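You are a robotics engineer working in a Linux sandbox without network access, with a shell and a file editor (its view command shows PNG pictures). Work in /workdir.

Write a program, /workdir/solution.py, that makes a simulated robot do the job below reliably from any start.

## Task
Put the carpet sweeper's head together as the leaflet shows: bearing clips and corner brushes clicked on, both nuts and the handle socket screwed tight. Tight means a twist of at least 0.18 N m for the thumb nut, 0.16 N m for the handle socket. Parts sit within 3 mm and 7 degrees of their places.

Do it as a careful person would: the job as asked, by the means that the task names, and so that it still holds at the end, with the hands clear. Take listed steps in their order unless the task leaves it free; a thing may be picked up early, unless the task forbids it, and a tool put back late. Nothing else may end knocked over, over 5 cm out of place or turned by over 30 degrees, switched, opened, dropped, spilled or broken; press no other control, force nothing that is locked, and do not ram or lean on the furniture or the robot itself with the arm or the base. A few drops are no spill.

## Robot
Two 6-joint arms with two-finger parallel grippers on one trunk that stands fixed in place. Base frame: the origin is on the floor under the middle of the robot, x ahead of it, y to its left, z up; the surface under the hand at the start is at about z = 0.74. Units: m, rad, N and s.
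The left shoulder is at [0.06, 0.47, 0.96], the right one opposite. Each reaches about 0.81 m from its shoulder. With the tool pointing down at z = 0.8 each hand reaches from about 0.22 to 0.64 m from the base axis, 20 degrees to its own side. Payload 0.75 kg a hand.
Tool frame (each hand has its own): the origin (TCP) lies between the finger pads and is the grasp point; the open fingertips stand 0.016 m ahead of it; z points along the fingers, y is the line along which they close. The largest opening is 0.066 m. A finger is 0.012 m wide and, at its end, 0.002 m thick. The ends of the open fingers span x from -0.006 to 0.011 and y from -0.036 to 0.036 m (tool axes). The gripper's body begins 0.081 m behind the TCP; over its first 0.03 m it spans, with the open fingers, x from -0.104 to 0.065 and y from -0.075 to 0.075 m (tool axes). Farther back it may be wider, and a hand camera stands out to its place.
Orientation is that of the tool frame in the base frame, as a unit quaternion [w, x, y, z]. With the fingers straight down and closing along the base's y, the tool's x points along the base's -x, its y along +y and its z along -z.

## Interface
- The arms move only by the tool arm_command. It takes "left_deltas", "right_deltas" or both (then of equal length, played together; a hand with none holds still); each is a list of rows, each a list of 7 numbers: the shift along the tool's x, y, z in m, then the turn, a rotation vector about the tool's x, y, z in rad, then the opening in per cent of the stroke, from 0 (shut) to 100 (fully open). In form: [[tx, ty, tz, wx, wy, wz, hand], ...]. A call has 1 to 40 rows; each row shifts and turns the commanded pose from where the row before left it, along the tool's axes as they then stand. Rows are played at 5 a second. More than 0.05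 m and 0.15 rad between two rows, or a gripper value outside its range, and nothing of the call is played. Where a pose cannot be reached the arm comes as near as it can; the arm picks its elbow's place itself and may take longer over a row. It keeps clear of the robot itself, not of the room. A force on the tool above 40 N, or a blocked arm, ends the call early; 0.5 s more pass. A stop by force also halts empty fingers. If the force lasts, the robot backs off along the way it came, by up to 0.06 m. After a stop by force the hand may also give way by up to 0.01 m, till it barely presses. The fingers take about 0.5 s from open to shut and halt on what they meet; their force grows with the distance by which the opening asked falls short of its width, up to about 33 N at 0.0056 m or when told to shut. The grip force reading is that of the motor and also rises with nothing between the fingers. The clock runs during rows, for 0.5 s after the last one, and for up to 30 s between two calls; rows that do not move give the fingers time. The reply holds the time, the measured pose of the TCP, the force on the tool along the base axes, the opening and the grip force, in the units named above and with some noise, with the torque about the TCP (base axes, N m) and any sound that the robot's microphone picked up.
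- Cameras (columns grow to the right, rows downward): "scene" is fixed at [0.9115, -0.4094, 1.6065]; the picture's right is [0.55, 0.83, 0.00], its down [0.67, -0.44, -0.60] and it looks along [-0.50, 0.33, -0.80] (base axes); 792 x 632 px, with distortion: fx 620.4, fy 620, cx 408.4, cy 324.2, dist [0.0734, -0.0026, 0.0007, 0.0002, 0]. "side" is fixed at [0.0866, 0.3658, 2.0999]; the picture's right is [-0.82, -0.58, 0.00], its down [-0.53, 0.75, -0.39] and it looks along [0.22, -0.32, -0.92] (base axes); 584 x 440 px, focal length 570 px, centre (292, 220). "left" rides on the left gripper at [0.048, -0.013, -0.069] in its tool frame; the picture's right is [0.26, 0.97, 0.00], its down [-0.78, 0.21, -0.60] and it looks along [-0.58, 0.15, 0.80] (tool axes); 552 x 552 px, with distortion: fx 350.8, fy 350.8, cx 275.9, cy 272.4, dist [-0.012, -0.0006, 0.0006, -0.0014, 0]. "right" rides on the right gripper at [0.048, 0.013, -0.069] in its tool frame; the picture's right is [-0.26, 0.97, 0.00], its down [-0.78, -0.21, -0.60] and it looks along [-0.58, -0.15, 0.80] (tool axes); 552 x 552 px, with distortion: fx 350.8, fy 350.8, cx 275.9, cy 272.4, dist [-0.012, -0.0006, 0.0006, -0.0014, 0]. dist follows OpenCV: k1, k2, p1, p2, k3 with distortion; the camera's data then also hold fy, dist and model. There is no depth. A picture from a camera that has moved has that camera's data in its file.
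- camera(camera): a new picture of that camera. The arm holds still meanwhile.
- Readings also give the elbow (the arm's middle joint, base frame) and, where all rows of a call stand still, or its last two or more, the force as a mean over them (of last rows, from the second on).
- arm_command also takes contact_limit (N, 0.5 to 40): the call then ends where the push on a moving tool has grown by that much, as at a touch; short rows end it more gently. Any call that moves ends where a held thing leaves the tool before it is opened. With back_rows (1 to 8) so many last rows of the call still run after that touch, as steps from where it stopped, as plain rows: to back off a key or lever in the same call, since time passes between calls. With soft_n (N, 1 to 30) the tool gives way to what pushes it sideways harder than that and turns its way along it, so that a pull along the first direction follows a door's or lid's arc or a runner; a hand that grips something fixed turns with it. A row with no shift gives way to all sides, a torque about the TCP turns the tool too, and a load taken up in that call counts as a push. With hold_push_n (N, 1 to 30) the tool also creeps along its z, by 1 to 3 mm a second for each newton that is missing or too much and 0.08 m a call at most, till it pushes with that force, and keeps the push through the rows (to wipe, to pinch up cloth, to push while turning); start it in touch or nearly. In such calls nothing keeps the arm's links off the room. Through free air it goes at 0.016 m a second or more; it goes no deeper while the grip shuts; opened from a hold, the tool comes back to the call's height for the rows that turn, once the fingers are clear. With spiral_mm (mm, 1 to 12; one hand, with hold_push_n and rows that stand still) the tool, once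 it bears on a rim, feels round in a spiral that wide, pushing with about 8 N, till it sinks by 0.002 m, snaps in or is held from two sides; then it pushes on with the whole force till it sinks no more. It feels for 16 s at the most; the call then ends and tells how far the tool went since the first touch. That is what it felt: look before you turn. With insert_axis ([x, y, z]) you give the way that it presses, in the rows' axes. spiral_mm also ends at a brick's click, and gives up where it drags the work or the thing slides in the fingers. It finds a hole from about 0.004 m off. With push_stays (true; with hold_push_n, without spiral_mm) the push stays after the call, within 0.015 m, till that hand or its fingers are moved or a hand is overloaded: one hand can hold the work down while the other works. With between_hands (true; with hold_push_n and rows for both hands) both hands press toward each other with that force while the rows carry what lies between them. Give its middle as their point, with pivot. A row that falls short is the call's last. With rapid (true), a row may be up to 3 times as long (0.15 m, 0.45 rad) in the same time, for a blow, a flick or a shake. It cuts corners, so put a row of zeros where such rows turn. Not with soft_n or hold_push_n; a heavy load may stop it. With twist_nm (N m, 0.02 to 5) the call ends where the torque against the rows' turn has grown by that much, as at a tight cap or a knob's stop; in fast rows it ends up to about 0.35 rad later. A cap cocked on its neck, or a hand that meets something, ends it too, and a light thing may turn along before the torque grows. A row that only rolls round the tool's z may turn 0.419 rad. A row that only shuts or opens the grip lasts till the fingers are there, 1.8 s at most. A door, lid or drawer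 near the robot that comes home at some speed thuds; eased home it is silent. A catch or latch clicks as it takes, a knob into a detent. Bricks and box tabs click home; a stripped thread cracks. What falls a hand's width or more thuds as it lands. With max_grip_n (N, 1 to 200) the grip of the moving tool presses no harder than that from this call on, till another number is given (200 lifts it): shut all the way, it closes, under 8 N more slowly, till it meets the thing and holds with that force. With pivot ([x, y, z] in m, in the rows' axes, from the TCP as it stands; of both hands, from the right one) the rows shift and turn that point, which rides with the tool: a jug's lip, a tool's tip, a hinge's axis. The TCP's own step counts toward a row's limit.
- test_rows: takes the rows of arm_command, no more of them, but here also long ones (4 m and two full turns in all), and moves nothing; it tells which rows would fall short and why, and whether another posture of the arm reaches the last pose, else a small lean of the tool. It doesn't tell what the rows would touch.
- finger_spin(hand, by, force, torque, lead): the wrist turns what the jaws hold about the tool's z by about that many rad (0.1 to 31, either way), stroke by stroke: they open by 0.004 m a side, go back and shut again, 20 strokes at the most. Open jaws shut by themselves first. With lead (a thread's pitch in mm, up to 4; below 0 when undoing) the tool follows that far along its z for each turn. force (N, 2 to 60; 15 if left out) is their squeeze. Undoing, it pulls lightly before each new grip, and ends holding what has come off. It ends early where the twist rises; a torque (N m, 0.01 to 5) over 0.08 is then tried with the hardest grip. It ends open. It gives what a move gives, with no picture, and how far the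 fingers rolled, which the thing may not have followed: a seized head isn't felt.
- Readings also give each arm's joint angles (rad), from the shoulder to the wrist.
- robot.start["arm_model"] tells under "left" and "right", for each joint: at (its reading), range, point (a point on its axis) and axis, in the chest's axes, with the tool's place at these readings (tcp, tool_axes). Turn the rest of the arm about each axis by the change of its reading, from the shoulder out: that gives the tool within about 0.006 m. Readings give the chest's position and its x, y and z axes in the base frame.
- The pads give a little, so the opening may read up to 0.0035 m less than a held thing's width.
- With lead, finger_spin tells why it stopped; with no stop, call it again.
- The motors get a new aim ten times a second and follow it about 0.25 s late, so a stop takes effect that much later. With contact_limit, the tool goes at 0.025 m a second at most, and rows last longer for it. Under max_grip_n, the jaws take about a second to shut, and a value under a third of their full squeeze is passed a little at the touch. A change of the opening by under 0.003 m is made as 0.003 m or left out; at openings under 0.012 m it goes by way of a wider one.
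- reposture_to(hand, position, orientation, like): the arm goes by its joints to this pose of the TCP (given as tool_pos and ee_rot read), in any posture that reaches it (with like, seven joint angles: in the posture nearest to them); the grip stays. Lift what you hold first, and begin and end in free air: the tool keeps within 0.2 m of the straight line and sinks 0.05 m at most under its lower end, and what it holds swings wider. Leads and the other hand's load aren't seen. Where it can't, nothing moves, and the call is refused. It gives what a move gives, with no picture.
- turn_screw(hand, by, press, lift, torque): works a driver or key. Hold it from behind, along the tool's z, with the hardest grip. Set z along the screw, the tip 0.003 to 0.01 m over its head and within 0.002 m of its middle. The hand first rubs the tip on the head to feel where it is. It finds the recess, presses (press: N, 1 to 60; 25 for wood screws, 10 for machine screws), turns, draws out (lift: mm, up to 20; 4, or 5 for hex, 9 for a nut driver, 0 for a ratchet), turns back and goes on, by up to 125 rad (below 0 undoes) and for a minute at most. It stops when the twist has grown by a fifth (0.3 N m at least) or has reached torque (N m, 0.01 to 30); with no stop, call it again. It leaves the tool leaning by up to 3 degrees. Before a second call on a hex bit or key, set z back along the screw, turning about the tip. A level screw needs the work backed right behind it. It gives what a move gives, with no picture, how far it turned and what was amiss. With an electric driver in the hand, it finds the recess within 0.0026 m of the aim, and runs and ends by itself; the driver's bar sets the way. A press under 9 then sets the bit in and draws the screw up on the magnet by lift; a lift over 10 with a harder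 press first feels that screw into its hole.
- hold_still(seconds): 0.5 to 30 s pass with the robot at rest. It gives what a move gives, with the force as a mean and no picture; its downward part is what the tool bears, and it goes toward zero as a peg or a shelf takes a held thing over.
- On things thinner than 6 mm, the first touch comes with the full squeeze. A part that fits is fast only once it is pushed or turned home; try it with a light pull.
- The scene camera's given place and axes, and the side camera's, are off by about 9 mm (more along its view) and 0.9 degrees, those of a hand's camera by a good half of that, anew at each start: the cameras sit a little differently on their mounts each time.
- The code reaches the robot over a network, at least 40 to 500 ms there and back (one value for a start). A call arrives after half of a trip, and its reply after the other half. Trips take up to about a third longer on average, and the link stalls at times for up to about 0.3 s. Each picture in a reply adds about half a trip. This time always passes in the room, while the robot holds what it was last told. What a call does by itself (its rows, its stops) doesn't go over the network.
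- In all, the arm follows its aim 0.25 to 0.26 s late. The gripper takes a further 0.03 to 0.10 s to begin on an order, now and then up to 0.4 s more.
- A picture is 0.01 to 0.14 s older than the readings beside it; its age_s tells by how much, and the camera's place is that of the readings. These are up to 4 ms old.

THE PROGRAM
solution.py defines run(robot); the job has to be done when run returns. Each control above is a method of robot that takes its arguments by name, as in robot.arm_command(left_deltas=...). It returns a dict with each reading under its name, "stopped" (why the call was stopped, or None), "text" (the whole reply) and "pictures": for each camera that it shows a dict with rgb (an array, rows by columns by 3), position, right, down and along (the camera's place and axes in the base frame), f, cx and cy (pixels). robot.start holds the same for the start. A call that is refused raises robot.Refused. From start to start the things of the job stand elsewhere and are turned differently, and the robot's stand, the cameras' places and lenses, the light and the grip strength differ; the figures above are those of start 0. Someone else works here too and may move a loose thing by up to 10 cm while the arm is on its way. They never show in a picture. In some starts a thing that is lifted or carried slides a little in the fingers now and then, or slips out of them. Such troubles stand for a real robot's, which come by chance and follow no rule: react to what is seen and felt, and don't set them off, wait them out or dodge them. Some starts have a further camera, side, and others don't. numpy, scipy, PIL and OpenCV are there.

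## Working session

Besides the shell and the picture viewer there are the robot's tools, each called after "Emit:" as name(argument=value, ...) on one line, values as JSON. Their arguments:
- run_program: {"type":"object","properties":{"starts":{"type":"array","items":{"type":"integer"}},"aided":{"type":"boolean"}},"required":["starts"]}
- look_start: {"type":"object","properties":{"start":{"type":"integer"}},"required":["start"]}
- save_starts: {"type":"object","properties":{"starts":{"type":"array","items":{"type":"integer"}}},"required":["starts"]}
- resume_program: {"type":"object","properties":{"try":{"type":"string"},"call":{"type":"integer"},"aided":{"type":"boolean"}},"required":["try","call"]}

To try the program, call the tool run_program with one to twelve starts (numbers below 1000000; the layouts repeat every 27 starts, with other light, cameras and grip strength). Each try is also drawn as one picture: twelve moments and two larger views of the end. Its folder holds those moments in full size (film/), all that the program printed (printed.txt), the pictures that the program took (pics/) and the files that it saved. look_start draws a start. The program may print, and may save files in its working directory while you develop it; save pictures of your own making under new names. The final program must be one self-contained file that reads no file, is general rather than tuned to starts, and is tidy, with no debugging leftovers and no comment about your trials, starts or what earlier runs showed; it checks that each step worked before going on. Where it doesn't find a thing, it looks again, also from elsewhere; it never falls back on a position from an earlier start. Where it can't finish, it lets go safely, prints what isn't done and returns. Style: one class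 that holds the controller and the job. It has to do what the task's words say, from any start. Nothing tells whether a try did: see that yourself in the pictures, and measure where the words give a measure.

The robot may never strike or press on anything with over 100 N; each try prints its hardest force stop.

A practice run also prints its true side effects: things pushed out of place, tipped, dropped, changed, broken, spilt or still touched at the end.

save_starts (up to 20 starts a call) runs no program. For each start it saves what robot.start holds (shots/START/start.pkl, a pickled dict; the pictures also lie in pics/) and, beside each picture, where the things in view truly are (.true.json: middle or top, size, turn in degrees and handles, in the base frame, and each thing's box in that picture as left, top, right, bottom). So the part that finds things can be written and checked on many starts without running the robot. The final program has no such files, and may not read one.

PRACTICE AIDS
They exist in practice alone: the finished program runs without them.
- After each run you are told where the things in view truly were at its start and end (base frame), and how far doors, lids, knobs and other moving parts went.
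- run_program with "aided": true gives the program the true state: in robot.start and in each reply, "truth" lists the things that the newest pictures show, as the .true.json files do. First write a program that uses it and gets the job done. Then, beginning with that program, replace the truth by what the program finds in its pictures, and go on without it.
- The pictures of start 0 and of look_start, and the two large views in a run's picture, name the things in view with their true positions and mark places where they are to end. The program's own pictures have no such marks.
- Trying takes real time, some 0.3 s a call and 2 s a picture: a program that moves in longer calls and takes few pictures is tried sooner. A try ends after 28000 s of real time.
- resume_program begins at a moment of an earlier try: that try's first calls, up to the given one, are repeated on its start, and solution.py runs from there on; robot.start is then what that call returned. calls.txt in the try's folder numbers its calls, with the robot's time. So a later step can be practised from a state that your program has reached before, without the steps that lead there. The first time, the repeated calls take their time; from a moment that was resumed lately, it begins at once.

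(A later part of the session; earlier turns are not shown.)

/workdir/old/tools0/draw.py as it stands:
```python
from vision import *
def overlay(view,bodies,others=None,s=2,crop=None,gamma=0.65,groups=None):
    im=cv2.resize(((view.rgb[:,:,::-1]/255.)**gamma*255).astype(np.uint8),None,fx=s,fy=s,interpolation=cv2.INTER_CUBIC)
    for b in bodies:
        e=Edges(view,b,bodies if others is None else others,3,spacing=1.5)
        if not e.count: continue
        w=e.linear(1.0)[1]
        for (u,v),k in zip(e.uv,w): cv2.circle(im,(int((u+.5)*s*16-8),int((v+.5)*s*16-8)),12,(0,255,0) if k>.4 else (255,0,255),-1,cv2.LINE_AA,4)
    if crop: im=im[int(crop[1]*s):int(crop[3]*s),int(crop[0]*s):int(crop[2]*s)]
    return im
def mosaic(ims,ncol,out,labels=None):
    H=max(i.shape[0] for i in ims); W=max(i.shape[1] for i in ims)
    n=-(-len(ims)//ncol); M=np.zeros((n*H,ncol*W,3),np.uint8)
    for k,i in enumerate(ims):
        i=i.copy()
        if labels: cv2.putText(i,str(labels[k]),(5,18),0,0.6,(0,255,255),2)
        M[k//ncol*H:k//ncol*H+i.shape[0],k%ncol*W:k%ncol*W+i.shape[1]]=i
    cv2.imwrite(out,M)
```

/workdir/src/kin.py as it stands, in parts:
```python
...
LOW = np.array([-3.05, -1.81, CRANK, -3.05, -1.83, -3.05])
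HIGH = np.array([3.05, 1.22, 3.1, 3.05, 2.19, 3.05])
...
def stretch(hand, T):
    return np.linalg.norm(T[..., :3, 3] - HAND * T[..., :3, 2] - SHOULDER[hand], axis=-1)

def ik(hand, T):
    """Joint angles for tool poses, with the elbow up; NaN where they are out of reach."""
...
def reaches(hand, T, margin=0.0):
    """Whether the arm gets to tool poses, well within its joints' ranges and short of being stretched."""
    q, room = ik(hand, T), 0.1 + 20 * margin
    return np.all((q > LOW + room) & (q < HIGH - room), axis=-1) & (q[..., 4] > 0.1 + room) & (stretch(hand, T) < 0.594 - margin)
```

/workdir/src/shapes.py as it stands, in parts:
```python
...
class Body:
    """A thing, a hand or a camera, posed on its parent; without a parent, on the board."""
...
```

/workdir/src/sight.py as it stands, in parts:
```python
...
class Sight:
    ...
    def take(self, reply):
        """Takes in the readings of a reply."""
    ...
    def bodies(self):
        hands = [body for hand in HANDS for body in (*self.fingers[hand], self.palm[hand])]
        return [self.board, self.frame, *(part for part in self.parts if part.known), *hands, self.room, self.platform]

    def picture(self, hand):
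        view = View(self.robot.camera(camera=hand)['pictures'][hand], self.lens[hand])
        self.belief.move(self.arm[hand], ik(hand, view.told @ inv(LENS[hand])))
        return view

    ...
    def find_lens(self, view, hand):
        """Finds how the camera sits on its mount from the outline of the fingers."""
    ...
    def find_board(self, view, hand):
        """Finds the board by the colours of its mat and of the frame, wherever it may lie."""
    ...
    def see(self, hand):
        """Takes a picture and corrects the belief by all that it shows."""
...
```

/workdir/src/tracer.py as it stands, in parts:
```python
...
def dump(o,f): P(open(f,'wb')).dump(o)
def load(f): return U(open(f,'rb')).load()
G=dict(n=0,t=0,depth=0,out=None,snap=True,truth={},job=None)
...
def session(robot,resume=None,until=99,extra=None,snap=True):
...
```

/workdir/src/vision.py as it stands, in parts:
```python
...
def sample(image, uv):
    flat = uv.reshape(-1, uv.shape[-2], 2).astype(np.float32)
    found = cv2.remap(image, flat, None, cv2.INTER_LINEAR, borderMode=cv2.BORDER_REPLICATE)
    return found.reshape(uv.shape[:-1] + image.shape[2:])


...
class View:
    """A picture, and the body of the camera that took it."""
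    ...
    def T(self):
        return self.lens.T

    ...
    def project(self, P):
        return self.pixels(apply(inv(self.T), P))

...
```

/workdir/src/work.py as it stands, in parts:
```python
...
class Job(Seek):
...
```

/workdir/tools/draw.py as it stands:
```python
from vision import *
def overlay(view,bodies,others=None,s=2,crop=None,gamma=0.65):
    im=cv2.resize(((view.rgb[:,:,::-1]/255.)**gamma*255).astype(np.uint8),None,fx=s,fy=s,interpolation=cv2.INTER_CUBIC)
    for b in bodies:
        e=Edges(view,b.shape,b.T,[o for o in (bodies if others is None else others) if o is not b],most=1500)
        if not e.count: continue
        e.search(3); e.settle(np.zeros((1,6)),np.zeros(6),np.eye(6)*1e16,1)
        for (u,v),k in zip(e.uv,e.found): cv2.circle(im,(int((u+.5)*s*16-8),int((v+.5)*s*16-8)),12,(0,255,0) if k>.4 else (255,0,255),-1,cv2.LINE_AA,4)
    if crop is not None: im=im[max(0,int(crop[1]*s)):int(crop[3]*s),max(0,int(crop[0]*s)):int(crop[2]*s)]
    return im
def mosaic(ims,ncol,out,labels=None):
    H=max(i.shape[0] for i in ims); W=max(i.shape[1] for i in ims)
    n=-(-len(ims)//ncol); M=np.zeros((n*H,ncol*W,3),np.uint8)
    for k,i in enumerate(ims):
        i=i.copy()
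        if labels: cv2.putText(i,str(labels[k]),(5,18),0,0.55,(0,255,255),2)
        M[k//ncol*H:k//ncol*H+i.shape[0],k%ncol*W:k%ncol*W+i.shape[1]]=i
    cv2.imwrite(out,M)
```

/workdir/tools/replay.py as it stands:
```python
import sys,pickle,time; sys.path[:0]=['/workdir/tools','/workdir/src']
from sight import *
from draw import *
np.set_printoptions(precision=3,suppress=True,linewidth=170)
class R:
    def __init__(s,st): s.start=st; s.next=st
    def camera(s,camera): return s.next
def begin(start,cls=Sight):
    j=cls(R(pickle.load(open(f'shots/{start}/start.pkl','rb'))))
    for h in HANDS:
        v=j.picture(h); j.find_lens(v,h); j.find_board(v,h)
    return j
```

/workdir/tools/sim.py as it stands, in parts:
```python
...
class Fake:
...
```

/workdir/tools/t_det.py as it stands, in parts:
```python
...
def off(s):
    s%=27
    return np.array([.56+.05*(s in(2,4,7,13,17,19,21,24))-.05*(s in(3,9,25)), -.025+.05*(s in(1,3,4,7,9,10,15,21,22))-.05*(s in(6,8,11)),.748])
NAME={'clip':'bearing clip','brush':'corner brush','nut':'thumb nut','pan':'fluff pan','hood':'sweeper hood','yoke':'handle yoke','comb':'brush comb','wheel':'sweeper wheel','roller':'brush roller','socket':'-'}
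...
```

```bash
cd /workdir; python - <<'E'
s=open('src/kin.py').read()
s=s.replace('''    q, room = ik(hand, T), 0.1 + 20 * margin
    return np.all((q > LOW + room) & (q < HIGH - room), axis=-1) & (q[..., 4] > 0.1 + room) & (stretch(hand, T) < 0.594 - margin)''','''    q, room = ik(hand, T), 0.06 + margin * np.array([5, 2, 2, 15, 5, 15])
    return np.all((q > LOW + room) & (q < HIGH - room), axis=-1) & (q[..., 4] > 0.2 + 10 * margin) & (stretch(hand, T) < 0.594 - margin)''')
open('src/kin.py','w').write(s)
E
for s in 0 7 8; do OMP_NUM_THREADS=1 python tools/t_plan.py $s | sed 's/  */ /g'; done
```

```text
[ 473.3 -194.5 751.9]
right [ -27. -278. 28.] 0.0410
left [-145. 227. 20.] 0.0340
tidy nut@[-246. 110. 4.]t50 l>[-194. 30. 7.] 12 45 0.9
roller@[ 60. -310. 25.]t0 r>[-1. 1. 27.]SEAT lean 0 0 0.0
clip@[-160. -299. 4.]t90 r>[-146. -282. 4.] lean 0 0 1.0
clip@[-146. -282. 4.]t90 r>[-114. -362. 14.] lean 45 45 1.0
clip@[-114. -362. 14.]t0 r>[-0. 72. 42.]SEAT lean 0 0 1.0
clip@[-107. -164. 4.]t90 r>[-106. -282. 4.] lean 0 0 1.1
clip@[-106. -282. 4.]t90 r>[-122. -322. 14.] lean 45 45 1.2
clip@[-122. -322. 14.]t0 r>[ -1. -71. 42.]SEAT lean 0 0 0.8
wheel@[ -31. -220. 25.]t0 r>[32. 86. 27.]SEAT lean 15 15 0.0
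wheel@[ -31. -278. 25.]t0 r>[-32. 86. 27.]SEAT lean 0 0 0.0
wheel@[ -31. -336. 25.]t0 r>[ 31. -84. 27.]SEAT lean 0 0 0.0
wheel@[ -31. -394. 25.]t0 r>[-33. -84. 27.]SEAT lean 0 0 0.0
pan@[-138. 378. 23.]t0 l>[-58. 166. 23.] lean 15 15 0.2
pan@[-58. 166. 23.]t0 r>[51. 1. 35.]SEAT lean 15 15 0.2
pan@[-208. 340. 23.]t0 l>[-170. 270. 23.] lean 0 0 0.2
pan@[-170. 270. 23.]t0 r>[-52. 1. 35.]SEAT lean 15 15 0.2
comb@[-145. 160. 23.]t0 r>[26. 1. 32.]SEAT lean 0 0 0.1
comb@[-205. 160. 23.]t0 r>[-27. 1. 32.]SEAT lean 0 0 0.1
brush@[-179. -218. 11.]t0 r>[-80. 128. 26.]SEAT lean 0 0 0.3
brush@[-168. -435. 11.]t0 r>[ -81. -126. 26.]SEAT lean 15 15 0.4
hood@[ 10. 300. 24.]t0 l>[-42. 302. 24.] lean 0 0 0.6
hood@[-42. 302. 24.]t0 r>[-1. 1. 48.]SEAT lean 30 30 0.6
yoke@[-145. -60. 27.]t0 r>[-1. 1. 90.]SEAT lean 0 0 0.4
nut@[-194. 30. 7.]t0 r>[79. 0. 88.]SEAT lean 0 0 0.4
socket@[-220. -100. 11.]t90 r>[-122. -250. 35.] lean 30 60 1.0
socket@[-122. -250. 35.]t0 r>[ -1. 1. 128.]SEAT lean 0 0 1.0
[ 444.4 -148.2 752.5]
right [ -27. -336. 28.] 0.0410
left [-145. 227. 20.] 0.0340
tidy nut@[-121. 60. 7.]t0 l>[-194. 38. 7.] 15 15 0.8
roller@[ 60. -310. 25.]t0 r>[-0. -0. 27.]SEAT lean 0 0 0.0
clip@[ -89. -290. 4.]t90 r>[-82. 182. 4.] lean 15 15 1.2
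clip@[-82. 182. 4.]t90 l>[-0. 72. 42.]SEAT lean 45 45 1.0
clip@[ -83. -253. 4.]t90 r>[ 62. -170. 4.] lean 0 0 1.0
clip@[ 62. -170. 4.]t90 r>[ 46. -314. 14.] lean 45 45 1.2
clip@[ 46. -314. 14.]t0 r>[ -0. -72. 42.]SEAT lean 0 0 1.2
wheel@[ -31. -220. 25.]t0 r>[32. 85. 27.]SEAT lean 15 15 0.0
wheel@[ -31. -278. 25.]t0 r>[-32. 85. 27.]SEAT lean 0 0 0.0
wheel@[ -31. -336. 25.]t0 r>[ 32. -85. 27.]SEAT lean 0 0 0.0
wheel@[ -31. -394. 25.]t0 r>[-32. -85. 27.]SEAT lean 0 0 0.0
pan@[-138. 340. 23.]t0 l>[-50. 214. 23.] lean 0 0 0.4
pan@[-50. 214. 23.]t0 r>[51. -0. 35.]SEAT lean 30 30 0.3
pan@[-208. 340. 23.]t0 l>[-58. 222. 23.] lean 0 0 0.3
pan@[-58. 222. 23.]t0 r>[-52. 0. 35.]SEAT lean 30 30 0.3
comb@[-145. 160. 23.]t0 r>[26. -0. 32.]SEAT lean 0 0 0.1
comb@[-205. 160. 23.]t0 r>[-27. 0. 32.]SEAT lean 0 0 0.1
no way to bring the brush to its seat brush@[-196. -411. 11.]t0 0.4
no way to bring the brush to its seat brush@[-205. -299. 11.]t0 0.4
hood@[ 76. 351. 23.]t0 l>[-18. 278. 24.] lean 15 15 0.8
hood@[-18. 278. 24.]t0 r>[-154. -290. 24.] lean 45 45 0.7
hood@[-154. -290. 24.]t0 r>[-0. -0. 48.]SEAT lean 0 0 0.7
yoke@[-145. -60. 27.]t0 r>[-0. -0. 90.]SEAT lean 0 0 0.4
nut@[-194. 38. 7.]t0 r>[80. -0. 88.]SEAT lean 0 0 0.5
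no way to bring the socket to its seat socket@[-220. -100. 11.]t90 1.3
[ 476.3 -200. 744.6]
right [ -27. -278. 28.] 0.0410
left [-145. 227. 20.] 0.0340
tidy nut@[-257. 320. 7.]t0 l>[-194. 38. 7.] 15 15 0.9
roller@[ 60. -310. 25.]t0 r>[ 0. -1. 27.]SEAT lean 0 0 0.0
clip@[ -97. -197. 4.]t90 r>[-162. -330. 4.] lean 0 0 1.4
clip@[-162. -330. 4.]t90 r>[-130. -330. 14.] lean 45 45 1.4
clip@[-130. -330. 14.]t0 r>[ 0. 71. 42.]SEAT lean 0 0 1.1
clip@[ 11. -170. 4.]t90 r>[-122. -330. 4.] lean 0 0 1.4
clip@[-122. -330. 4.]t90 r>[-138. -226. 14.] lean 45 45 1.3
clip@[-138. -226. 14.]t0 r>[ -0. -72. 42.]SEAT lean 0 0 1.2
wheel@[ -31. -220. 25.]t0 r>[32. 84. 27.]SEAT lean 15 15 0.0
wheel@[ -31. -278. 25.]t0 r>[-32. 84. 27.]SEAT lean 0 0 0.0
wheel@[ -31. -336. 25.]t0 r>[ 32. -86. 27.]SEAT lean 0 0 0.0
wheel@[ -31. -394. 25.]t0 r>[-32. -86. 27.]SEAT lean 0 0 0.0
pan@[-138. 340. 23.]t0 l>[-58. 166. 23.] lean 15 15 0.3
pan@[-58. 166. 23.]t0 r>[52. -1. 35.]SEAT lean 0 0 0.3
pan@[-198. 354. 23.]t0 l>[-162. 278. 23.] lean 0 0 0.3
pan@[-162. 278. 23.]t0 r>[-51. -0. 35.]SEAT lean 15 15 0.3
comb@[-145. 160. 23.]t0 r>[27. -1. 32.]SEAT lean 0 0 0.1
comb@[-205. 160. 23.]t0 r>[-26. -1. 32.]SEAT lean 0 0 0.1
brush@[-212. -221. 11.]t0 r>[-80. 126. 26.]SEAT lean 0 0 0.3
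brush@[-118. -407. 11.]t0 r>[ -80. -128. 26.]SEAT lean 0 0 0.4
hood@[ 10. 300. 24.]t0 l>[-42. 302. 24.] lean 0 0 0.7
hood@[-42. 302. 24.]t0 r>[ 0. -1. 48.]SEAT lean 30 30 0.7
yoke@[-145. -60. 27.]t0 r>[ 0. -1. 90.]SEAT lean 0 0 0.4
nut@[-194. 38. 7.]t0 r>[80. -1. 88.]SEAT lean 0 0 0.4
socket@[-220. -100. 11.]t90 r>[-106. -194. 35.] lean 30 60 1.3
socket@[-106. -194. 35.]t0 r>[ 0. -1. 128.]SEAT lean 0 0 1.2
```

```bash
cd /workdir; cat > solution.py <<'E'
import sys; sys.path[:0]=['/workdir/src']
from tracer import *
def run(robot): session(robot,until=4)
E
cd /tmp && cat > /tmp/f.py <<'E'
import sys; sys.path[:0]=['/workdir/tools','/workdir/src']
from sim import Fake
from tracer import *
f=Fake(0); Job.lost=lambda s:[p for p in s.parts if not p.known] if G['n']<12 else []
session(f,until=1)
E
OMP_NUM_THREADS=1 timeout 250 python /tmp/f.py; cut -c1-200 /tmp/trace.txt | head -30
```

```text
   4     0  seek
   7     4   see r b0.00 f0.00 
   7     4   stock cpu 0.4
   9     6   see r b0.00 f0.00 
   9     6   stock cpu 0.5
  11     8   see r b0.00 f0.00 
  11     8   stock cpu 0.3
  13    10   see r b0.00 f0.00 
  13    10   stock cpu 0.0
  13    10  == step 1 call 13
```

Emit:
run_program(starts=[0,5,7,8], aided=true)

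```text
start 0: the program ran to its end; ended at 100 s after 48 calls; force stops 0; side effects: none; picture: runs/016_start0/film.png
truly, at the start (base frame, m): brush roller middle [0.62, -0.335, 0.773], turned 0.0 degrees; sweeper wheel middle [0.529, -0.245, 0.773], turned 0.0 degrees; sweeper wheel middle [0.529, -0.303, 0.773], turned 0.0 degrees; fluff pan middle [0.422, 0.353, 0.771], turned -74.0 degrees; brush comb middle [0.415, 0.135, 0.771], turned -90.0 degrees; sweeper wheel middle [0.529, -0.361, 0.773], turned 0.0 degrees; sweeper wheel middle [0.529, -0.419, 0.773], turned 0.0 degrees; fluff pan middle [0.352, 0.315, 0.771], turned -90.0 degrees; brush comb middle [0.355, 0.135, 0.771], turned -90.0 degrees; sweeper hood middle [0.57, 0.275, 0.772], turned -90.0 degrees; handle yoke middle [0.415, -0.085, 0.775], turned 0.0 degrees; bearing clip middle [0.4, -0.324, 0.752], turned -68.0 degrees; corner brush middle [0.381, -0.243, 0.759], turned -104.0 degrees; thumb nut middle [0.314, 0.085, 0.752], turned 154.0 degrees; bearing clip middle [0.453, -0.189, 0.752], turned 113.0 degrees; corner brush middle [0.392, -0.46, 0.759], turned 90.0 degrees
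truly, at the end (base frame, m): brush roller middle [0.62, -0.335, 0.773], turned 0.0 degrees; sweeper wheel middle [0.529, -0.245, 0.773], turned 0.0 degrees; sweeper wheel middle [0.529, -0.303, 0.773], turned 0.0 degrees; fluff pan middle [0.422, 0.353, 0.771], turned -74.0 degrees; brush comb middle [0.415, 0.135, 0.771], turned -90.0 degrees; sweeper wheel middle [0.529, -0.361, 0.773], turned 0.0 degrees; sweeper wheel middle [0.529, -0.419, 0.773], turned 0.0 degrees; fluff pan middle [0.352, 0.315, 0.771], turned -90.0 degrees; brush comb middle [0.355, 0.135, 0.771], turned -90.0 degrees; sweeper hood middle [0.57, 0.275, 0.772], turned -90.0 degrees; handle yoke middle [0.415, -0.085, 0.775], turned 0.0 degrees; bearing clip middle [0.4, -0.324, 0.752], turned -68.0 degrees; corner brush middle [0.381, -0.243, 0.759], turned -104.0 degrees; thumb nut middle [0.314, 0.085, 0.752], turned 154.0 degrees; bearing clip middle [0.453, -0.189, 0.752], turned 113.0 degrees; corner brush middle [0.392, -0.46, 0.759], turned 90.0 degrees

start 5: the program ran to its end; ended at 194 s after 87 calls; force stops 0; side effects: none; picture: runs/016_start5/film.png
truly, at the start (base frame, m): brush roller middle [0.62, -0.335, 0.773], turned 0.0 degrees; sweeper wheel middle [0.529, -0.245, 0.773], turned 0.0 degrees; sweeper wheel middle [0.529, -0.303, 0.773], turned 0.0 degrees; fluff pan middle [0.309, 0.149, 0.769], turned -92.0 degrees; brush comb middle [0.415, 0.135, 0.771], turned -90.0 degrees; sweeper wheel middle [0.529, -0.361, 0.773], turned 0.0 degrees; sweeper wheel middle [0.529, -0.419, 0.773], turned 0.0 degrees; fluff pan middle [0.352, 0.315, 0.771], turned -90.0 degrees; brush comb middle [0.355, 0.135, 0.771], turned -90.0 degrees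; sweeper hood middle [0.587, 0.321, 0.772], turned -174.0 degrees; handle yoke middle [0.415, -0.085, 0.775], turned 0.0 degrees; bearing clip middle [0.409, -0.209, 0.752], turned 33.0 degrees; corner brush middle [0.362, -0.227, 0.759], turned -111.0 degrees; thumb nut middle [0.424, 0.035, 0.755], turned -90.0 degrees; bearing clip middle [0.59, -0.216, 0.752], turned -69.0 degrees; corner brush middle [0.336, -0.15, 0.759], turned -157.0 degrees
truly, at the end (base frame, m): brush roller middle [0.62, -0.335, 0.773], turned 0.0 degrees; sweeper wheel middle [0.529, -0.245, 0.773], turned 0.0 degrees; sweeper wheel middle [0.529, -0.303, 0.773], turned 0.0 degrees; fluff pan middle [0.309, 0.149, 0.769], turned -92.0 degrees; brush comb middle [0.415, 0.135, 0.771], turned -90.0 degrees; sweeper wheel middle [0.529, -0.361, 0.773], turned 0.0 degrees; sweeper wheel middle [0.529, -0.419, 0.773], turned 0.0 degrees; fluff pan middle [0.352, 0.315, 0.771], turned -90.0 degrees; brush comb middle [0.355, 0.135, 0.771], turned -90.0 degrees; sweeper hood middle [0.587, 0.321, 0.772], turned -174.0 degrees; handle yoke middle [0.415, -0.085, 0.775], turned 0.0 degrees; bearing clip middle [0.409, -0.209, 0.752], turned 33.0 degrees; corner brush middle [0.362, -0.227, 0.759], turned -111.0 degrees; thumb nut middle [0.424, 0.035, 0.755], turned -90.0 degrees; bearing clip middle [0.59, -0.216, 0.752], turned -69.0 degrees; corner brush middle [0.336, -0.15, 0.759], turned -157.0 degrees

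start 7: the program ran to its end; ended at 234 s after 102 calls; force stops 0; side effects: none; picture: runs/016_start7/film.png
truly, at the start (base frame, m): brush roller middle [0.67, -0.285, 0.773], turned 0.0 degrees; sweeper wheel middle [0.579, -0.195, 0.773], turned 0.0 degrees; sweeper wheel middle [0.579, -0.253, 0.773], turned 0.0 degrees; fluff pan middle [0.472, 0.365, 0.771], turned -90.0 degrees; brush comb middle [0.465, 0.185, 0.771], turned -90.0 degrees; sweeper wheel middle [0.579, -0.311, 0.773], turned 0.0 degrees; sweeper wheel middle [0.579, -0.369, 0.773], turned 0.0 degrees; fluff pan middle [0.402, 0.365, 0.771], turned -90.0 degrees; brush comb middle [0.405, 0.185, 0.771], turned -90.0 degrees; sweeper hood middle [0.686, 0.376, 0.771], turned 90.0 degrees; handle yoke middle [0.465, -0.035, 0.775], turned 0.0 degrees; bearing clip middle [0.521, -0.265, 0.752], turned -59.0 degrees; corner brush middle [0.414, -0.386, 0.759], turned -91.0 degrees; thumb nut middle [0.489, 0.085, 0.755], turned -81.0 degrees; bearing clip middle [0.527, -0.228, 0.752], turned -87.0 degrees; corner brush middle [0.405, -0.274, 0.759], turned 12.0 degrees
truly, at the end (base frame, m): brush roller middle [0.67, -0.285, 0.773], turned 0.0 degrees; sweeper wheel middle [0.579, -0.195, 0.773], turned 0.0 degrees; sweeper wheel middle [0.579, -0.253, 0.773], turned 0.0 degrees; fluff pan middle [0.472, 0.365, 0.771], turned -90.0 degrees; brush comb middle [0.465, 0.185, 0.771], turned -90.0 degrees; sweeper wheel middle [0.579, -0.311, 0.773], turned 0.0 degrees; sweeper wheel middle [0.579, -0.369, 0.773], turned 0.0 degrees; fluff pan middle [0.402, 0.365, 0.771], turned -90.0 degrees; brush comb middle [0.405, 0.185, 0.771], turned -90.0 degrees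; sweeper hood middle [0.686, 0.376, 0.771], turned 90.0 degrees; handle yoke middle [0.465, -0.035, 0.775], turned 0.0 degrees; bearing clip middle [0.521, -0.265, 0.752], turned -59.0 degrees; corner brush middle [0.414, -0.386, 0.759], turned -91.0 degrees; thumb nut middle [0.489, 0.085, 0.755], turned -81.0 degrees; bearing clip middle [0.527, -0.228, 0.752], turned -87.0 degrees; corner brush middle [0.405, -0.274, 0.759], turned 12.0 degrees

start 8: the program ran to its end; ended at 153 s after 74 calls; force stops 0; side effects: none; picture: runs/016_start8/film.png
truly, at the start (base frame, m): brush roller middle [0.62, -0.385, 0.773], turned 0.0 degrees; sweeper wheel middle [0.529, -0.295, 0.773], turned 0.0 degrees; sweeper wheel middle [0.529, -0.353, 0.773], turned 0.0 degrees; fluff pan middle [0.422, 0.265, 0.771], turned -90.0 degrees; brush comb middle [0.415, 0.085, 0.771], turned -90.0 degrees; sweeper wheel middle [0.529, -0.411, 0.773], turned 0.0 degrees; sweeper wheel middle [0.529, -0.469, 0.773], turned 0.0 degrees; fluff pan middle [0.362, 0.279, 0.771], turned 92.0 degrees; brush comb middle [0.355, 0.085, 0.771], turned -90.0 degrees; sweeper hood middle [0.57, 0.225, 0.772], turned -90.0 degrees; handle yoke middle [0.415, -0.135, 0.775], turned 0.0 degrees; bearing clip middle [0.463, -0.272, 0.752], turned 163.0 degrees; corner brush middle [0.348, -0.296, 0.759], turned -58.0 degrees; thumb nut middle [0.303, 0.245, 0.747], turned -55.0 degrees; bearing clip middle [0.571, -0.245, 0.752], turned 138.0 degrees; corner brush middle [0.442, -0.482, 0.759], turned 142.0 degrees
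truly, at the end (base frame, m): brush roller middle [0.62, -0.385, 0.773], turned 0.0 degrees; sweeper wheel middle [0.529, -0.295, 0.773], turned 0.0 degrees; sweeper wheel middle [0.529, -0.353, 0.773], turned 0.0 degrees; fluff pan middle [0.422, 0.265, 0.771], turned -90.0 degrees; brush comb middle [0.415, 0.085, 0.771], turned -90.0 degrees; sweeper wheel middle [0.529, -0.411, 0.773], turned 0.0 degrees; sweeper wheel middle [0.529, -0.469, 0.773], turned 0.0 degrees; fluff pan middle [0.362, 0.279, 0.771], turned 92.0 degrees; brush comb middle [0.355, 0.085, 0.771], turned -90.0 degrees; sweeper hood middle [0.57, 0.225, 0.772], turned -90.0 degrees; handle yoke middle [0.415, -0.135, 0.775], turned 0.0 degrees; bearing clip middle [0.463, -0.272, 0.752], turned 163.0 degrees; corner brush middle [0.348, -0.296, 0.759], turned -58.0 degrees; thumb nut middle [0.303, 0.245, 0.747], turned -55.0 degrees; bearing clip middle [0.571, -0.245, 0.752], turned 138.0 degrees; corner brush middle [0.442, -0.482, 0.759], turned 142.0 degrees
```

```bash
cd /workdir; cut -c1-220 runs/016_start0/trace.txt | sed 's/  */ /g' | head -80; for s in 5 7 8; do tail -4 runs/016_start$s/trace.txt | cut -c1-200; done
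```

```text
 4 2 seek
 7 10 see r b0.65 f0.74 
 7 10 stock cpu 2.1 wheel[ -31. -220. 25.]:1.71 wheel[ -31. -278. 25.]:1.71 wheel[ -30. -336. 24.]:1.70 wheel[ -31. -394. 25.]:1.64 clip[-107. -164. 4.]:1.52 roller[ 59. -310. 25.]:1.34 nut[-159. -29
 7 10 adopt wheel@[0. 0. 0.]t0 [ -31. -220. 25.] 
 7 10 adopt wheel@[0. 0. 0.]t0 [ -31. -278. 25.] 
 7 10 adopt wheel@[0. 0. 0.]t0 [ -30. -336. 24.] 
 7 10 adopt wheel@[0. 0. 0.]t0 [ -31. -394. 25.] 
 7 10 examine clip [-107. -164. 4.]
 9 14 see r b0.62 f0.64 
 9 14 adopt clip@[0. 0. 0.]t0 [-107. -164. 4.] 
 9 14 adopt roller@[0. 0. 0.]t0 [ 59. -310. 25.] 
 9 14 examine nut [-159. -298. 13.]
 11 17 see r b0.73 f0.00 
 11 17 adopt clip@[0. 0. 0.]t0 [-160. -299. 4.] 
 13 21 see r b0.70 f0.71 
 13 21 stock cpu 1.2 yoke[-147. -59. 24.]:1.62 socket[-226. -144. 2.]:1.32
 13 21 adopt yoke@[0. 0. 0.]t0 [-147. -59. 24.] 
 13 21 examine socket [-226. -144. 2.]
 15 25 see r b0.68 f0.67 
 15 25 adopt socket@[0. 0. 0.]t0 [-218. -142. 13.] 
 17 28 see r b0.67 f0.00 
 17 28 stock cpu 0.9
 19 32 see r b0.74 f0.67 
 19 32 stock cpu 1.3 nut[-208. 53. 6.]:1.40 brush[ 110. -149. 47.]:0.80
 19 32 examine nut [-208. 53. 6.]
 21 37 see r b0.75 f0.78 socket:0.23
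 21 37 adopt nut@[0. 0. 0.]t0 [-208. 53. 7.] 
 21 37 examine brush [ 110. -149. 47.]
 23 47 see r b0.69 f0.68 
 25 51 see r b0.72 f0.00 socket:0.26
 25 51 stock cpu 0.8 brush[-179. -219. 11.]:1.08
 25 51 examine brush [-179. -219. 11.]
 27 55 see r b0.72 f0.00 
 27 55 adopt brush@[0. 0. 0.]t0 [-179. -218. 11.] 
 29 59 see r b0.75 f0.70 
 29 59 stock cpu 1.3 brush[ 127. -197. 94.]:0.80
 29 59 examine brush [ 127. -197. 94.]
 31 62 see r b0.68 f0.69 
 33 65 see r b0.61 f0.68 
 33 65 stock cpu 1.0
 35 69 see r b0.64 f0.74 socket:0.31
 35 69 stock cpu 1.0 comb[-144. 160. 23.]:1.95 comb[-206. 160. 22.]:1.72 nut[-245. 110. 6.]:1.23 pan[-211. 340. 23.]:0.89
 35 69 adopt comb@[0. 0. 0.]t0 [-144. 160. 23.] 
 35 69 adopt comb@[0. 0. 0.]t0 [-206. 160. 22.] 
 35 69 examine nut [-245. 110. 6.]
 37 73 see r b0.68 f0.00 
 37 73 adopt nut@[0. 0. 0.]t0 [-246. 110. 6.] 
 37 73 examine pan [-211. 340. 23.]
 40 84 see l b0.75 f0.53 
 40 84 adopt pan@[0. 0. 0.]t0 [-208. 340. 22.] 
 42 88 see r b0.76 f0.00 
 42 88 stock cpu 0.6
 44 92 see l b0.52 f0.73 comb:0.42
 44 92 stock cpu 1.4 hood[ 10. 300. 24.]:1.57 pan[-148. 384. 11.]:1.41
 44 92 examine hood [ 10. 300. 24.]
 46 96 see l b0.73 f0.69 
 46 96 adopt hood@[0. 0. 0.]t0 [ 10. 300. 24.] 
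 46 96 examine pan [-148. 384. 11.]
 48 100 see l b0.65 f0.00 
 48 100 adopt pan@[0. 0. 0.]t0 [-138. 378. 22.] 
 48 100 TROUBLE no free way for the right arm
 48 100 Traceback (most recent call last):
 File "/workdir/src/tracer.py", line 91, in session
 f(*a); dump((job,i+1,G['n']),f'snap/step{i+1}.pkl'); say('== step',i+1,'call',G['n'])
 ~^^^^
 File "/workdir/src/work.py", line 12, in prepare
 self.seek()
 ~~~~~~~~~^^
 File "/workdir/src/tracer.py", line 49, in g
 try: r=f(s,*a,**k)
 ~^^^^^^^^^^
 File "/workdir/src/seek.py", line 41, in seek
 view = self.look_at(spots[close].mean(0), distance, along)
 File "/workdir/src/seek.py", line 11, in look_at
 self.travel(hand, q)
 ~~~~~~~~~~~^^^^^^^^^
 File "/workdir/src/motion.py", line 189, in travel
 self.go({hand: self.route(hand, goal)}, learn=0.3)
 ~~~~~~~~~~^^^^^^^^^^^^
 File "/workdir/src/motion.py", line 182, in route
  File "/workdir/src/motion.py", line 182, in route
    raise Trouble(f'no free way for the {hand} arm')
motion.Trouble: no free way for the right arm

  File "/workdir/src/motion.py", line 182, in route
    raise Trouble(f'no free way for the {hand} arm')
motion.Trouble: no free way for the left arm

  File "/workdir/src/work.py", line 31, in pick
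    raise Trouble(f'the {part.kind} is not where it was')
motion.Trouble: the pan is not where it was
```

```bash
cd /workdir; cat > tools/snap.py <<'E'
"""snap.py [-c kind] [-n cols] [-s size] run:call ... : replays see() on snapshots and draws the belief."""
import sys; sys.path[:0]=['/workdir/src','/workdir/tools']
from tracer import *
from draw import *
class Still:
    def __init__(s,r): s.r=r
    def camera(s,camera): return s.r
def get(run,n):
    j,hand,pic,truth=load(f'/workdir/runs/{run}/snap/{n}.pkl'); j.robot=Still(pic); j.truth=truth
    return j,hand
def name(a):
    run,n=a.split(':'); r,s=run.split('_'); return f'{int(r):03d}_start{s}',n
def crop(v,bodies,others,P,r,size,gamma=.65):
    u=v.project(P); k=r*v.f[0]/math.dist(P,v.T[:3,3]); u=np.clip(u,k,552-k) if k<276 else np.array([276,276]); k=min(k,276)
    return cv2.resize(overlay(v,bodies,others,s=size/2/k,crop=(u[0]-k,u[1]-k,u[0]+k,u[1]+k),gamma=gamma),(size,size))
if __name__=='__main__':
    import argparse; ap=argparse.ArgumentParser(); ap.add_argument('-c'); ap.add_argument('-n',type=int,default=3); ap.add_argument('-s',type=int,default=440); ap.add_argument('-z',type=float,default=1.5); ap.add_argument('-r',action='store_true'); ap.add_argument('-g',type=float,default=.65); ap.add_argument('a',nargs='+'); A=ap.parse_args()
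    ims=[];lab=[]
    for a in A.a:
        run,ns=name(a)
        for n in ns.split(','):
            j,h=get(run,n); v=j.see(h); B=[b for b in j.bodies() if b.kind not in('room','platform','palm')]; D=[] if A.r else B
            if A.c:
                p=j.load(h) or j.focus if A.c=='focus' else min((p for p in j.parts if p.kind==A.c and p.known),key=lambda p:np.abs(v.project(p.T[:3,3])-276).max())
                ims.append(crop(v,D,j.bodies(),p.T[:3,3],p.shape.radius*A.z,A.s,A.g))
            else: ims.append(overlay(v,D,j.bodies(),s=A.s/552,gamma=A.g))
            lab.append(f'{run[8:]}:{n}')
    mosaic(ims,min(A.n,len(ims)),'/workdir/v/a.png',lab)
E
for s in 5 7 8; do grep -A2 -h "examine" runs/016_start$s/trace.txt | grep -v "^--\|stock" | sed 's/  */ /g; s/@\[0. 0. 0.\]t0//' | awk '/examine/{printf "\n%s",$0;next} /see/{printf " |%s",$1;next}{$1="";$2="";printf "%s",$0}' | cut -c1-130; echo; done; tail -22 runs/016_start8/trace.txt | head -6 | cut -c1-200
```

```text
 7 10 examine clip [ 30. -191. 4.]
 7 10 examine socket [-112. -313. 11.] |9  adopt socket [-112. -312. 13.]
 9 15 examine clip [-151. -184. 4.] |11  adopt clip [-151. -184. 4.]
 13 21 examine clip [ 30. -190. 4.]
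 13 21 examine nut [-260. -29. -1.] |15 |17
 19 36 examine nut [-258. -29. -2.] |21
 21 41 examine clip [ 31. -191. 4.]
 21 41 examine brush [-198. -202. 11.] |23  adopt brush [-198. -202. 11.]
 25 48 examine brush [-224. -126. 11.] |27
 27 52 examine clip [-259. -33. 6.] |29 |31
 31 60 examine clip [ 30. -191. 5.] |33  adopt clip [ 30. -191. 5.]
 35 68 examine nut [-136. 60. 11.] |37  adopt nut [-136. 60. 8.]
 37 72 examine pan [-258. 176. 14.] |39  adopt pan [-249. 174. 14.]
 41 79 examine nut [-254. -32. 5.] |43  adopt nut [-259. -30. 0.]
 49 98 examine hood [ 27. 346. 24.] |51  adopt hood [ 27. 346. 24.]
 53 105 examine pan [-208. 341. 21.] |55  adopt pan [-207. 340. 22.]
 78 160 examine brush [142. 56. 11.] |80
 80 168 examine brush [-249. 89. 6.] |82 |84


 7 10 examine clip [ -90. -290. 4.] |9  adopt clip [ -83. -253. 4.]
 9 15 examine clip [ -84. -253. 4.] |11  adopt roller [ 59. -310. 25.]
 11 18 examine socket [ -97. -425. 13.] |13  adopt socket [ -97. -425. 14.]
 13 21 examine brush [-205. -299. 11.] |15  adopt brush [-205. -299. 11.]
 17 27 examine clip [ -89. -290. 4.] |19  adopt clip [ -89. -290. 4.]
 21 34 examine nut [-121. 60. 7.] |24  adopt nut [-121. 60. 7.]
 26 48 examine nut [-250. 134. -1.] |29  adopt nut [-251. 133. 1.]
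 39 80 examine pan [-208. 341. 22.] |41  adopt pan [-137. 340. 22.]
 41 84 examine pan [-138. 341. 22.] |43  adopt pan [-208. 340. 22.]
 45 90 examine hood [ 83. 339. 25.] |47  adopt hood [ 75. 351. 24.]


 7 9 examine clip [ -97. -197. 5.] |9  adopt clip [ -97. -197. 5.]
 9 14 examine clip [ 11. -170. 4.]  adopt roller [ 59. -311. 25.]
 9 14 examine socket [-142. -349. 12.] |11  adopt socket [-141. -348. 13.]
 11 17 examine brush [-212. -221. 11.] |13  adopt brush [-212. -221. 11.]
 13 19 examine brush [-145. -57. 12.] |15 |17
 17 26 examine brush [-150. -113. 14.] |19 |21
 21 33 examine clip [ 12. -170. 4.]
 21 33 examine nut [-210. 41. 7.] |23
 23 38 examine hood [ 23. 301. 24.] |26  adopt hood [ 11. 301. 24.]
 28 54 examine nut [-214. 43. 7.] |31
 31 66 examine clip [ 11. -170. 5.] |33
 33 69 examine brush [-118. -407. 11.] |35  adopt brush [-118. -407. 11.]
 35 72 examine nut [ 12. -167. 15.] |38  adopt clip [ 11. -170. 4.]
 40 85 examine nut [-210. 41. 7.] |42  adopt comb [-203. 160. 22.]
 45 96 examine nut [113. 462. 6.] |47 |49
 49 106 examine pan [-137. 342. 22.] |51  adopt pan [-136. 341. 22.]
 53 112 examine pan [-197. 358. 21.] |55  adopt pan [-196. 355. 22.]
 55 114 examine nut [-256. 323. -2.] |57  adopt nut [-256. 321. -2.]
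 69 135 examine nut [-211. 36. 12.] |72  adopt nut [-210. 41. 7.]

  72   143  tidy
  72   143   plan pan@[-137.  341.   23.]t10 l>[-50. 166.  23.] lean 5 15 goal tilt 0 cpu 0.2
  72   143   pick pan@[-137.  341.   23.]t10 l>[-50. 166.  23.]
  74   153    see l b0.68 f0.00 pan s0.42 [-137.3  340.8   23. ] t10
  74   153    TROUBLE the pan is not where it was
  74   153  Traceback (most recent call last):
```

```bash
cd /workdir; export OMP_NUM_THREADS=1; python tools/snap.py -n 4 -s 380 16_5:15,21,27,43 16_8:23,31,51,74 16_0:15,48 16_7:13 16_8:11
```

```text
(no output)
```

View /workdir/v/a.png

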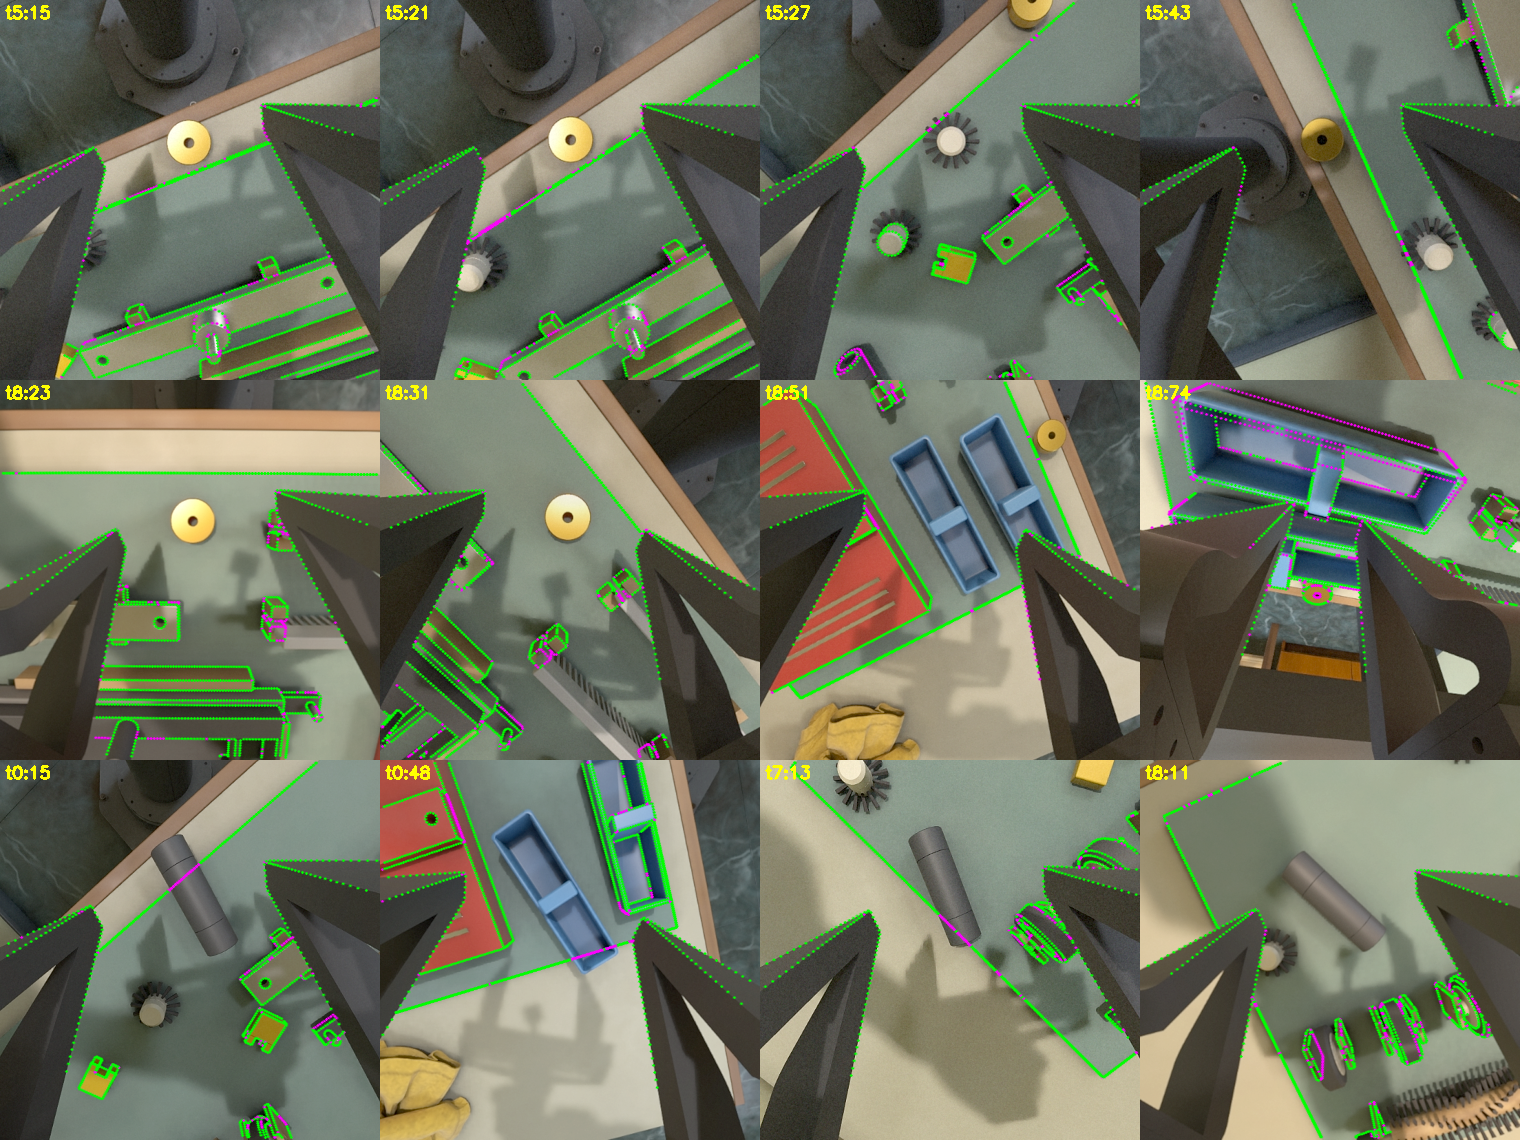

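```bash
cd /workdir; export OMP_NUM_THREADS=1; cat > tools/mk_close.py <<'E'
"""Collects close looks with the true kind and place: v/close.pkl = [(start, kind, centre, tilt, view, bodies)]."""
from snap import *
from replay import R
from t_det import truth,off,NAME
import glob,re
out=[]; INV={v:k for k,v in NAME.items()}
def freeze(j,v): 
    B=[Body(b.kind,b.T,shape=b.shape) for b in j.bodies() if not isinstance(b,Part)]
    B+=[Body(k,T,shape=SHAPES[k]) for k in('roller','wheel','comb','yoke') for T in KINDS[k].cradles]
    return v.T,B
for s in (0,1,2,5,6,8,13,20):
    start,log=pickle.load(open(f'runs/015_start{s}/log.pkl','rb')); j=Sight(R(start)); n=0; tr=truth(s)
    for e in log:
        if e['name']!='camera': j.take(e['r']); continue
        j.robot.next=e['r']; h=e['kw']['camera']; n+=1
        if n<=2: v=j.picture(h); j.find_lens(v,h); j.find_board(v,h); continue
        v=j.see(h)
        if e['tag'][0]=='close':
            t=min(tr,key=lambda t:math.dist(np.array(t['centre'])-off(s),e['tag'][2]))
            out.append((s,e['tag'][1],np.array(t['centre'])-off(s),t['tilt'],e['r']['pictures'][h],*freeze(j,v)))
for s in (0,5,7,8):
    L=open(f'runs/016_start{s}/trace.txt').read().split('\n'); tr=truth(s)
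    for a,b in zip(L,L[1:]):
        if 'examine' in a and ' see ' in b:
            p=np.array(re.findall(r'-?\d+\.',a.split('examine')[1]),float)/1e3; k=a.split()[3]; j,h=get(f'016_start{s}',b.split()[0]); v=j.see(h)
            t=min(tr,key=lambda t:math.dist(np.array(t['centre'])-off(s),p)); c=np.array(t['centre'])-off(s)
            out.append((s,INV[t['name']],c,t['tilt'],j.robot.r['pictures'][h],*freeze(j,v)) if math.dist(c,p)<.02 else (s,'?'+k,p,-1,j.robot.r['pictures'][h],*freeze(j,v)))
dump(out,'v/close.pkl'); print(len(out))
E
cat > tools/t_hue.py <<'E'
from snap import *
np.set_printoptions(precision=2)
D=load('v/close.pkl'); S={}
for s,k,c,t,pic,T,B in D:
    if k not in('clip','nut','brush') or t not in(0,90): continue
    v=View(pic,Body('l',T)); r={'clip':.005,'nut':.009,'brush':.005}[k]; z={'clip':.0044,'nut':.007,'brush':.011}[k]
    a=np.arange(20)*np.pi/10; h=sample(v.hue,v.project(c+np.column_stack([r*np.cos(a),r*np.sin(a),0*a+z])))
    S.setdefault(k,[]).append(np.median(h,0))
    if k=='brush': h=sample(v.hue,v.project(c+np.column_stack([.014*np.cos(a),.014*np.sin(a),0*a-.007]))); S.setdefault('bristle',[]).append(np.median(h,0))
for k,h in S.items():
    h=np.array(h); print(k,' '.join('%.2f,%.2f,%.1f'%tuple(x) for x in h[np.argsort(h[:,2])]))
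E
python tools/mk_close.py && python tools/t_hue.py
```

```text
93
clip -0.01,0.02,3.7 0.31,-1.83,4.3 0.30,-1.94,4.4 0.31,-2.01,4.5 0.29,-1.61,4.5 0.29,-1.80,4.6 0.32,-2.05,4.7 0.26,-1.06,4.8 0.28,-1.46,4.9 0.25,-0.86,5.0 0.27,-1.14,5.0 0.26,-0.85,5.0 0.27,-1.01,5.0 0.26,-0.85,5.0 0.30,-1.36,5.0 0.25,-0.95,5.0 0.27,-0.94,5.0 0.26,-0.80,5.0 0.06,-0.82,5.1 0.17,-0.90,5.1 0.14,-0.64,5.1 0.26,-0.93,5.1 0.26,-0.82,5.1 0.24,-0.91,5.1 0.25,-0.84,5.1 0.23,-0.65,5.1
brush 0.10,-0.29,4.7 0.10,-0.33,4.8 0.09,-0.27,4.8 0.09,-0.28,4.9 0.10,-0.30,5.0 0.09,-0.22,5.1 0.07,-0.20,5.2 0.09,-0.22,5.2 0.08,-0.20,5.2 0.09,-0.20,5.2 0.10,-0.21,5.3 0.01,-0.20,5.3 0.08,-0.19,5.3 0.08,-0.20,5.3 -0.04,-0.16,5.3 0.09,-0.20,5.4 0.09,-0.19,5.4 0.10,-0.19,5.5 0.04,-0.16,5.5
bristle -0.01,-0.14,3.3 0.09,-0.29,3.4 0.05,-0.11,3.5 0.06,-0.18,3.6 0.04,-0.18,3.6 0.05,-0.15,3.7 0.06,-0.16,3.7 0.04,-0.12,3.7 0.03,-0.11,3.8 -0.03,-0.13,3.8 0.04,-0.18,3.8 0.08,-0.17,3.9 0.03,-0.13,4.0 0.01,-0.13,4.0 0.02,-0.13,4.0 -0.04,-0.12,4.0 -0.02,-0.11,4.1 -0.02,-0.11,4.1 -0.03,-0.11,4.3
nut 0.16,-0.20,4.7 0.28,-1.13,4.9 0.30,-1.16,5.0 0.23,-1.06,5.1 0.26,-1.01,5.1 0.16,-0.76,5.3 0.01,-0.61,5.5
```

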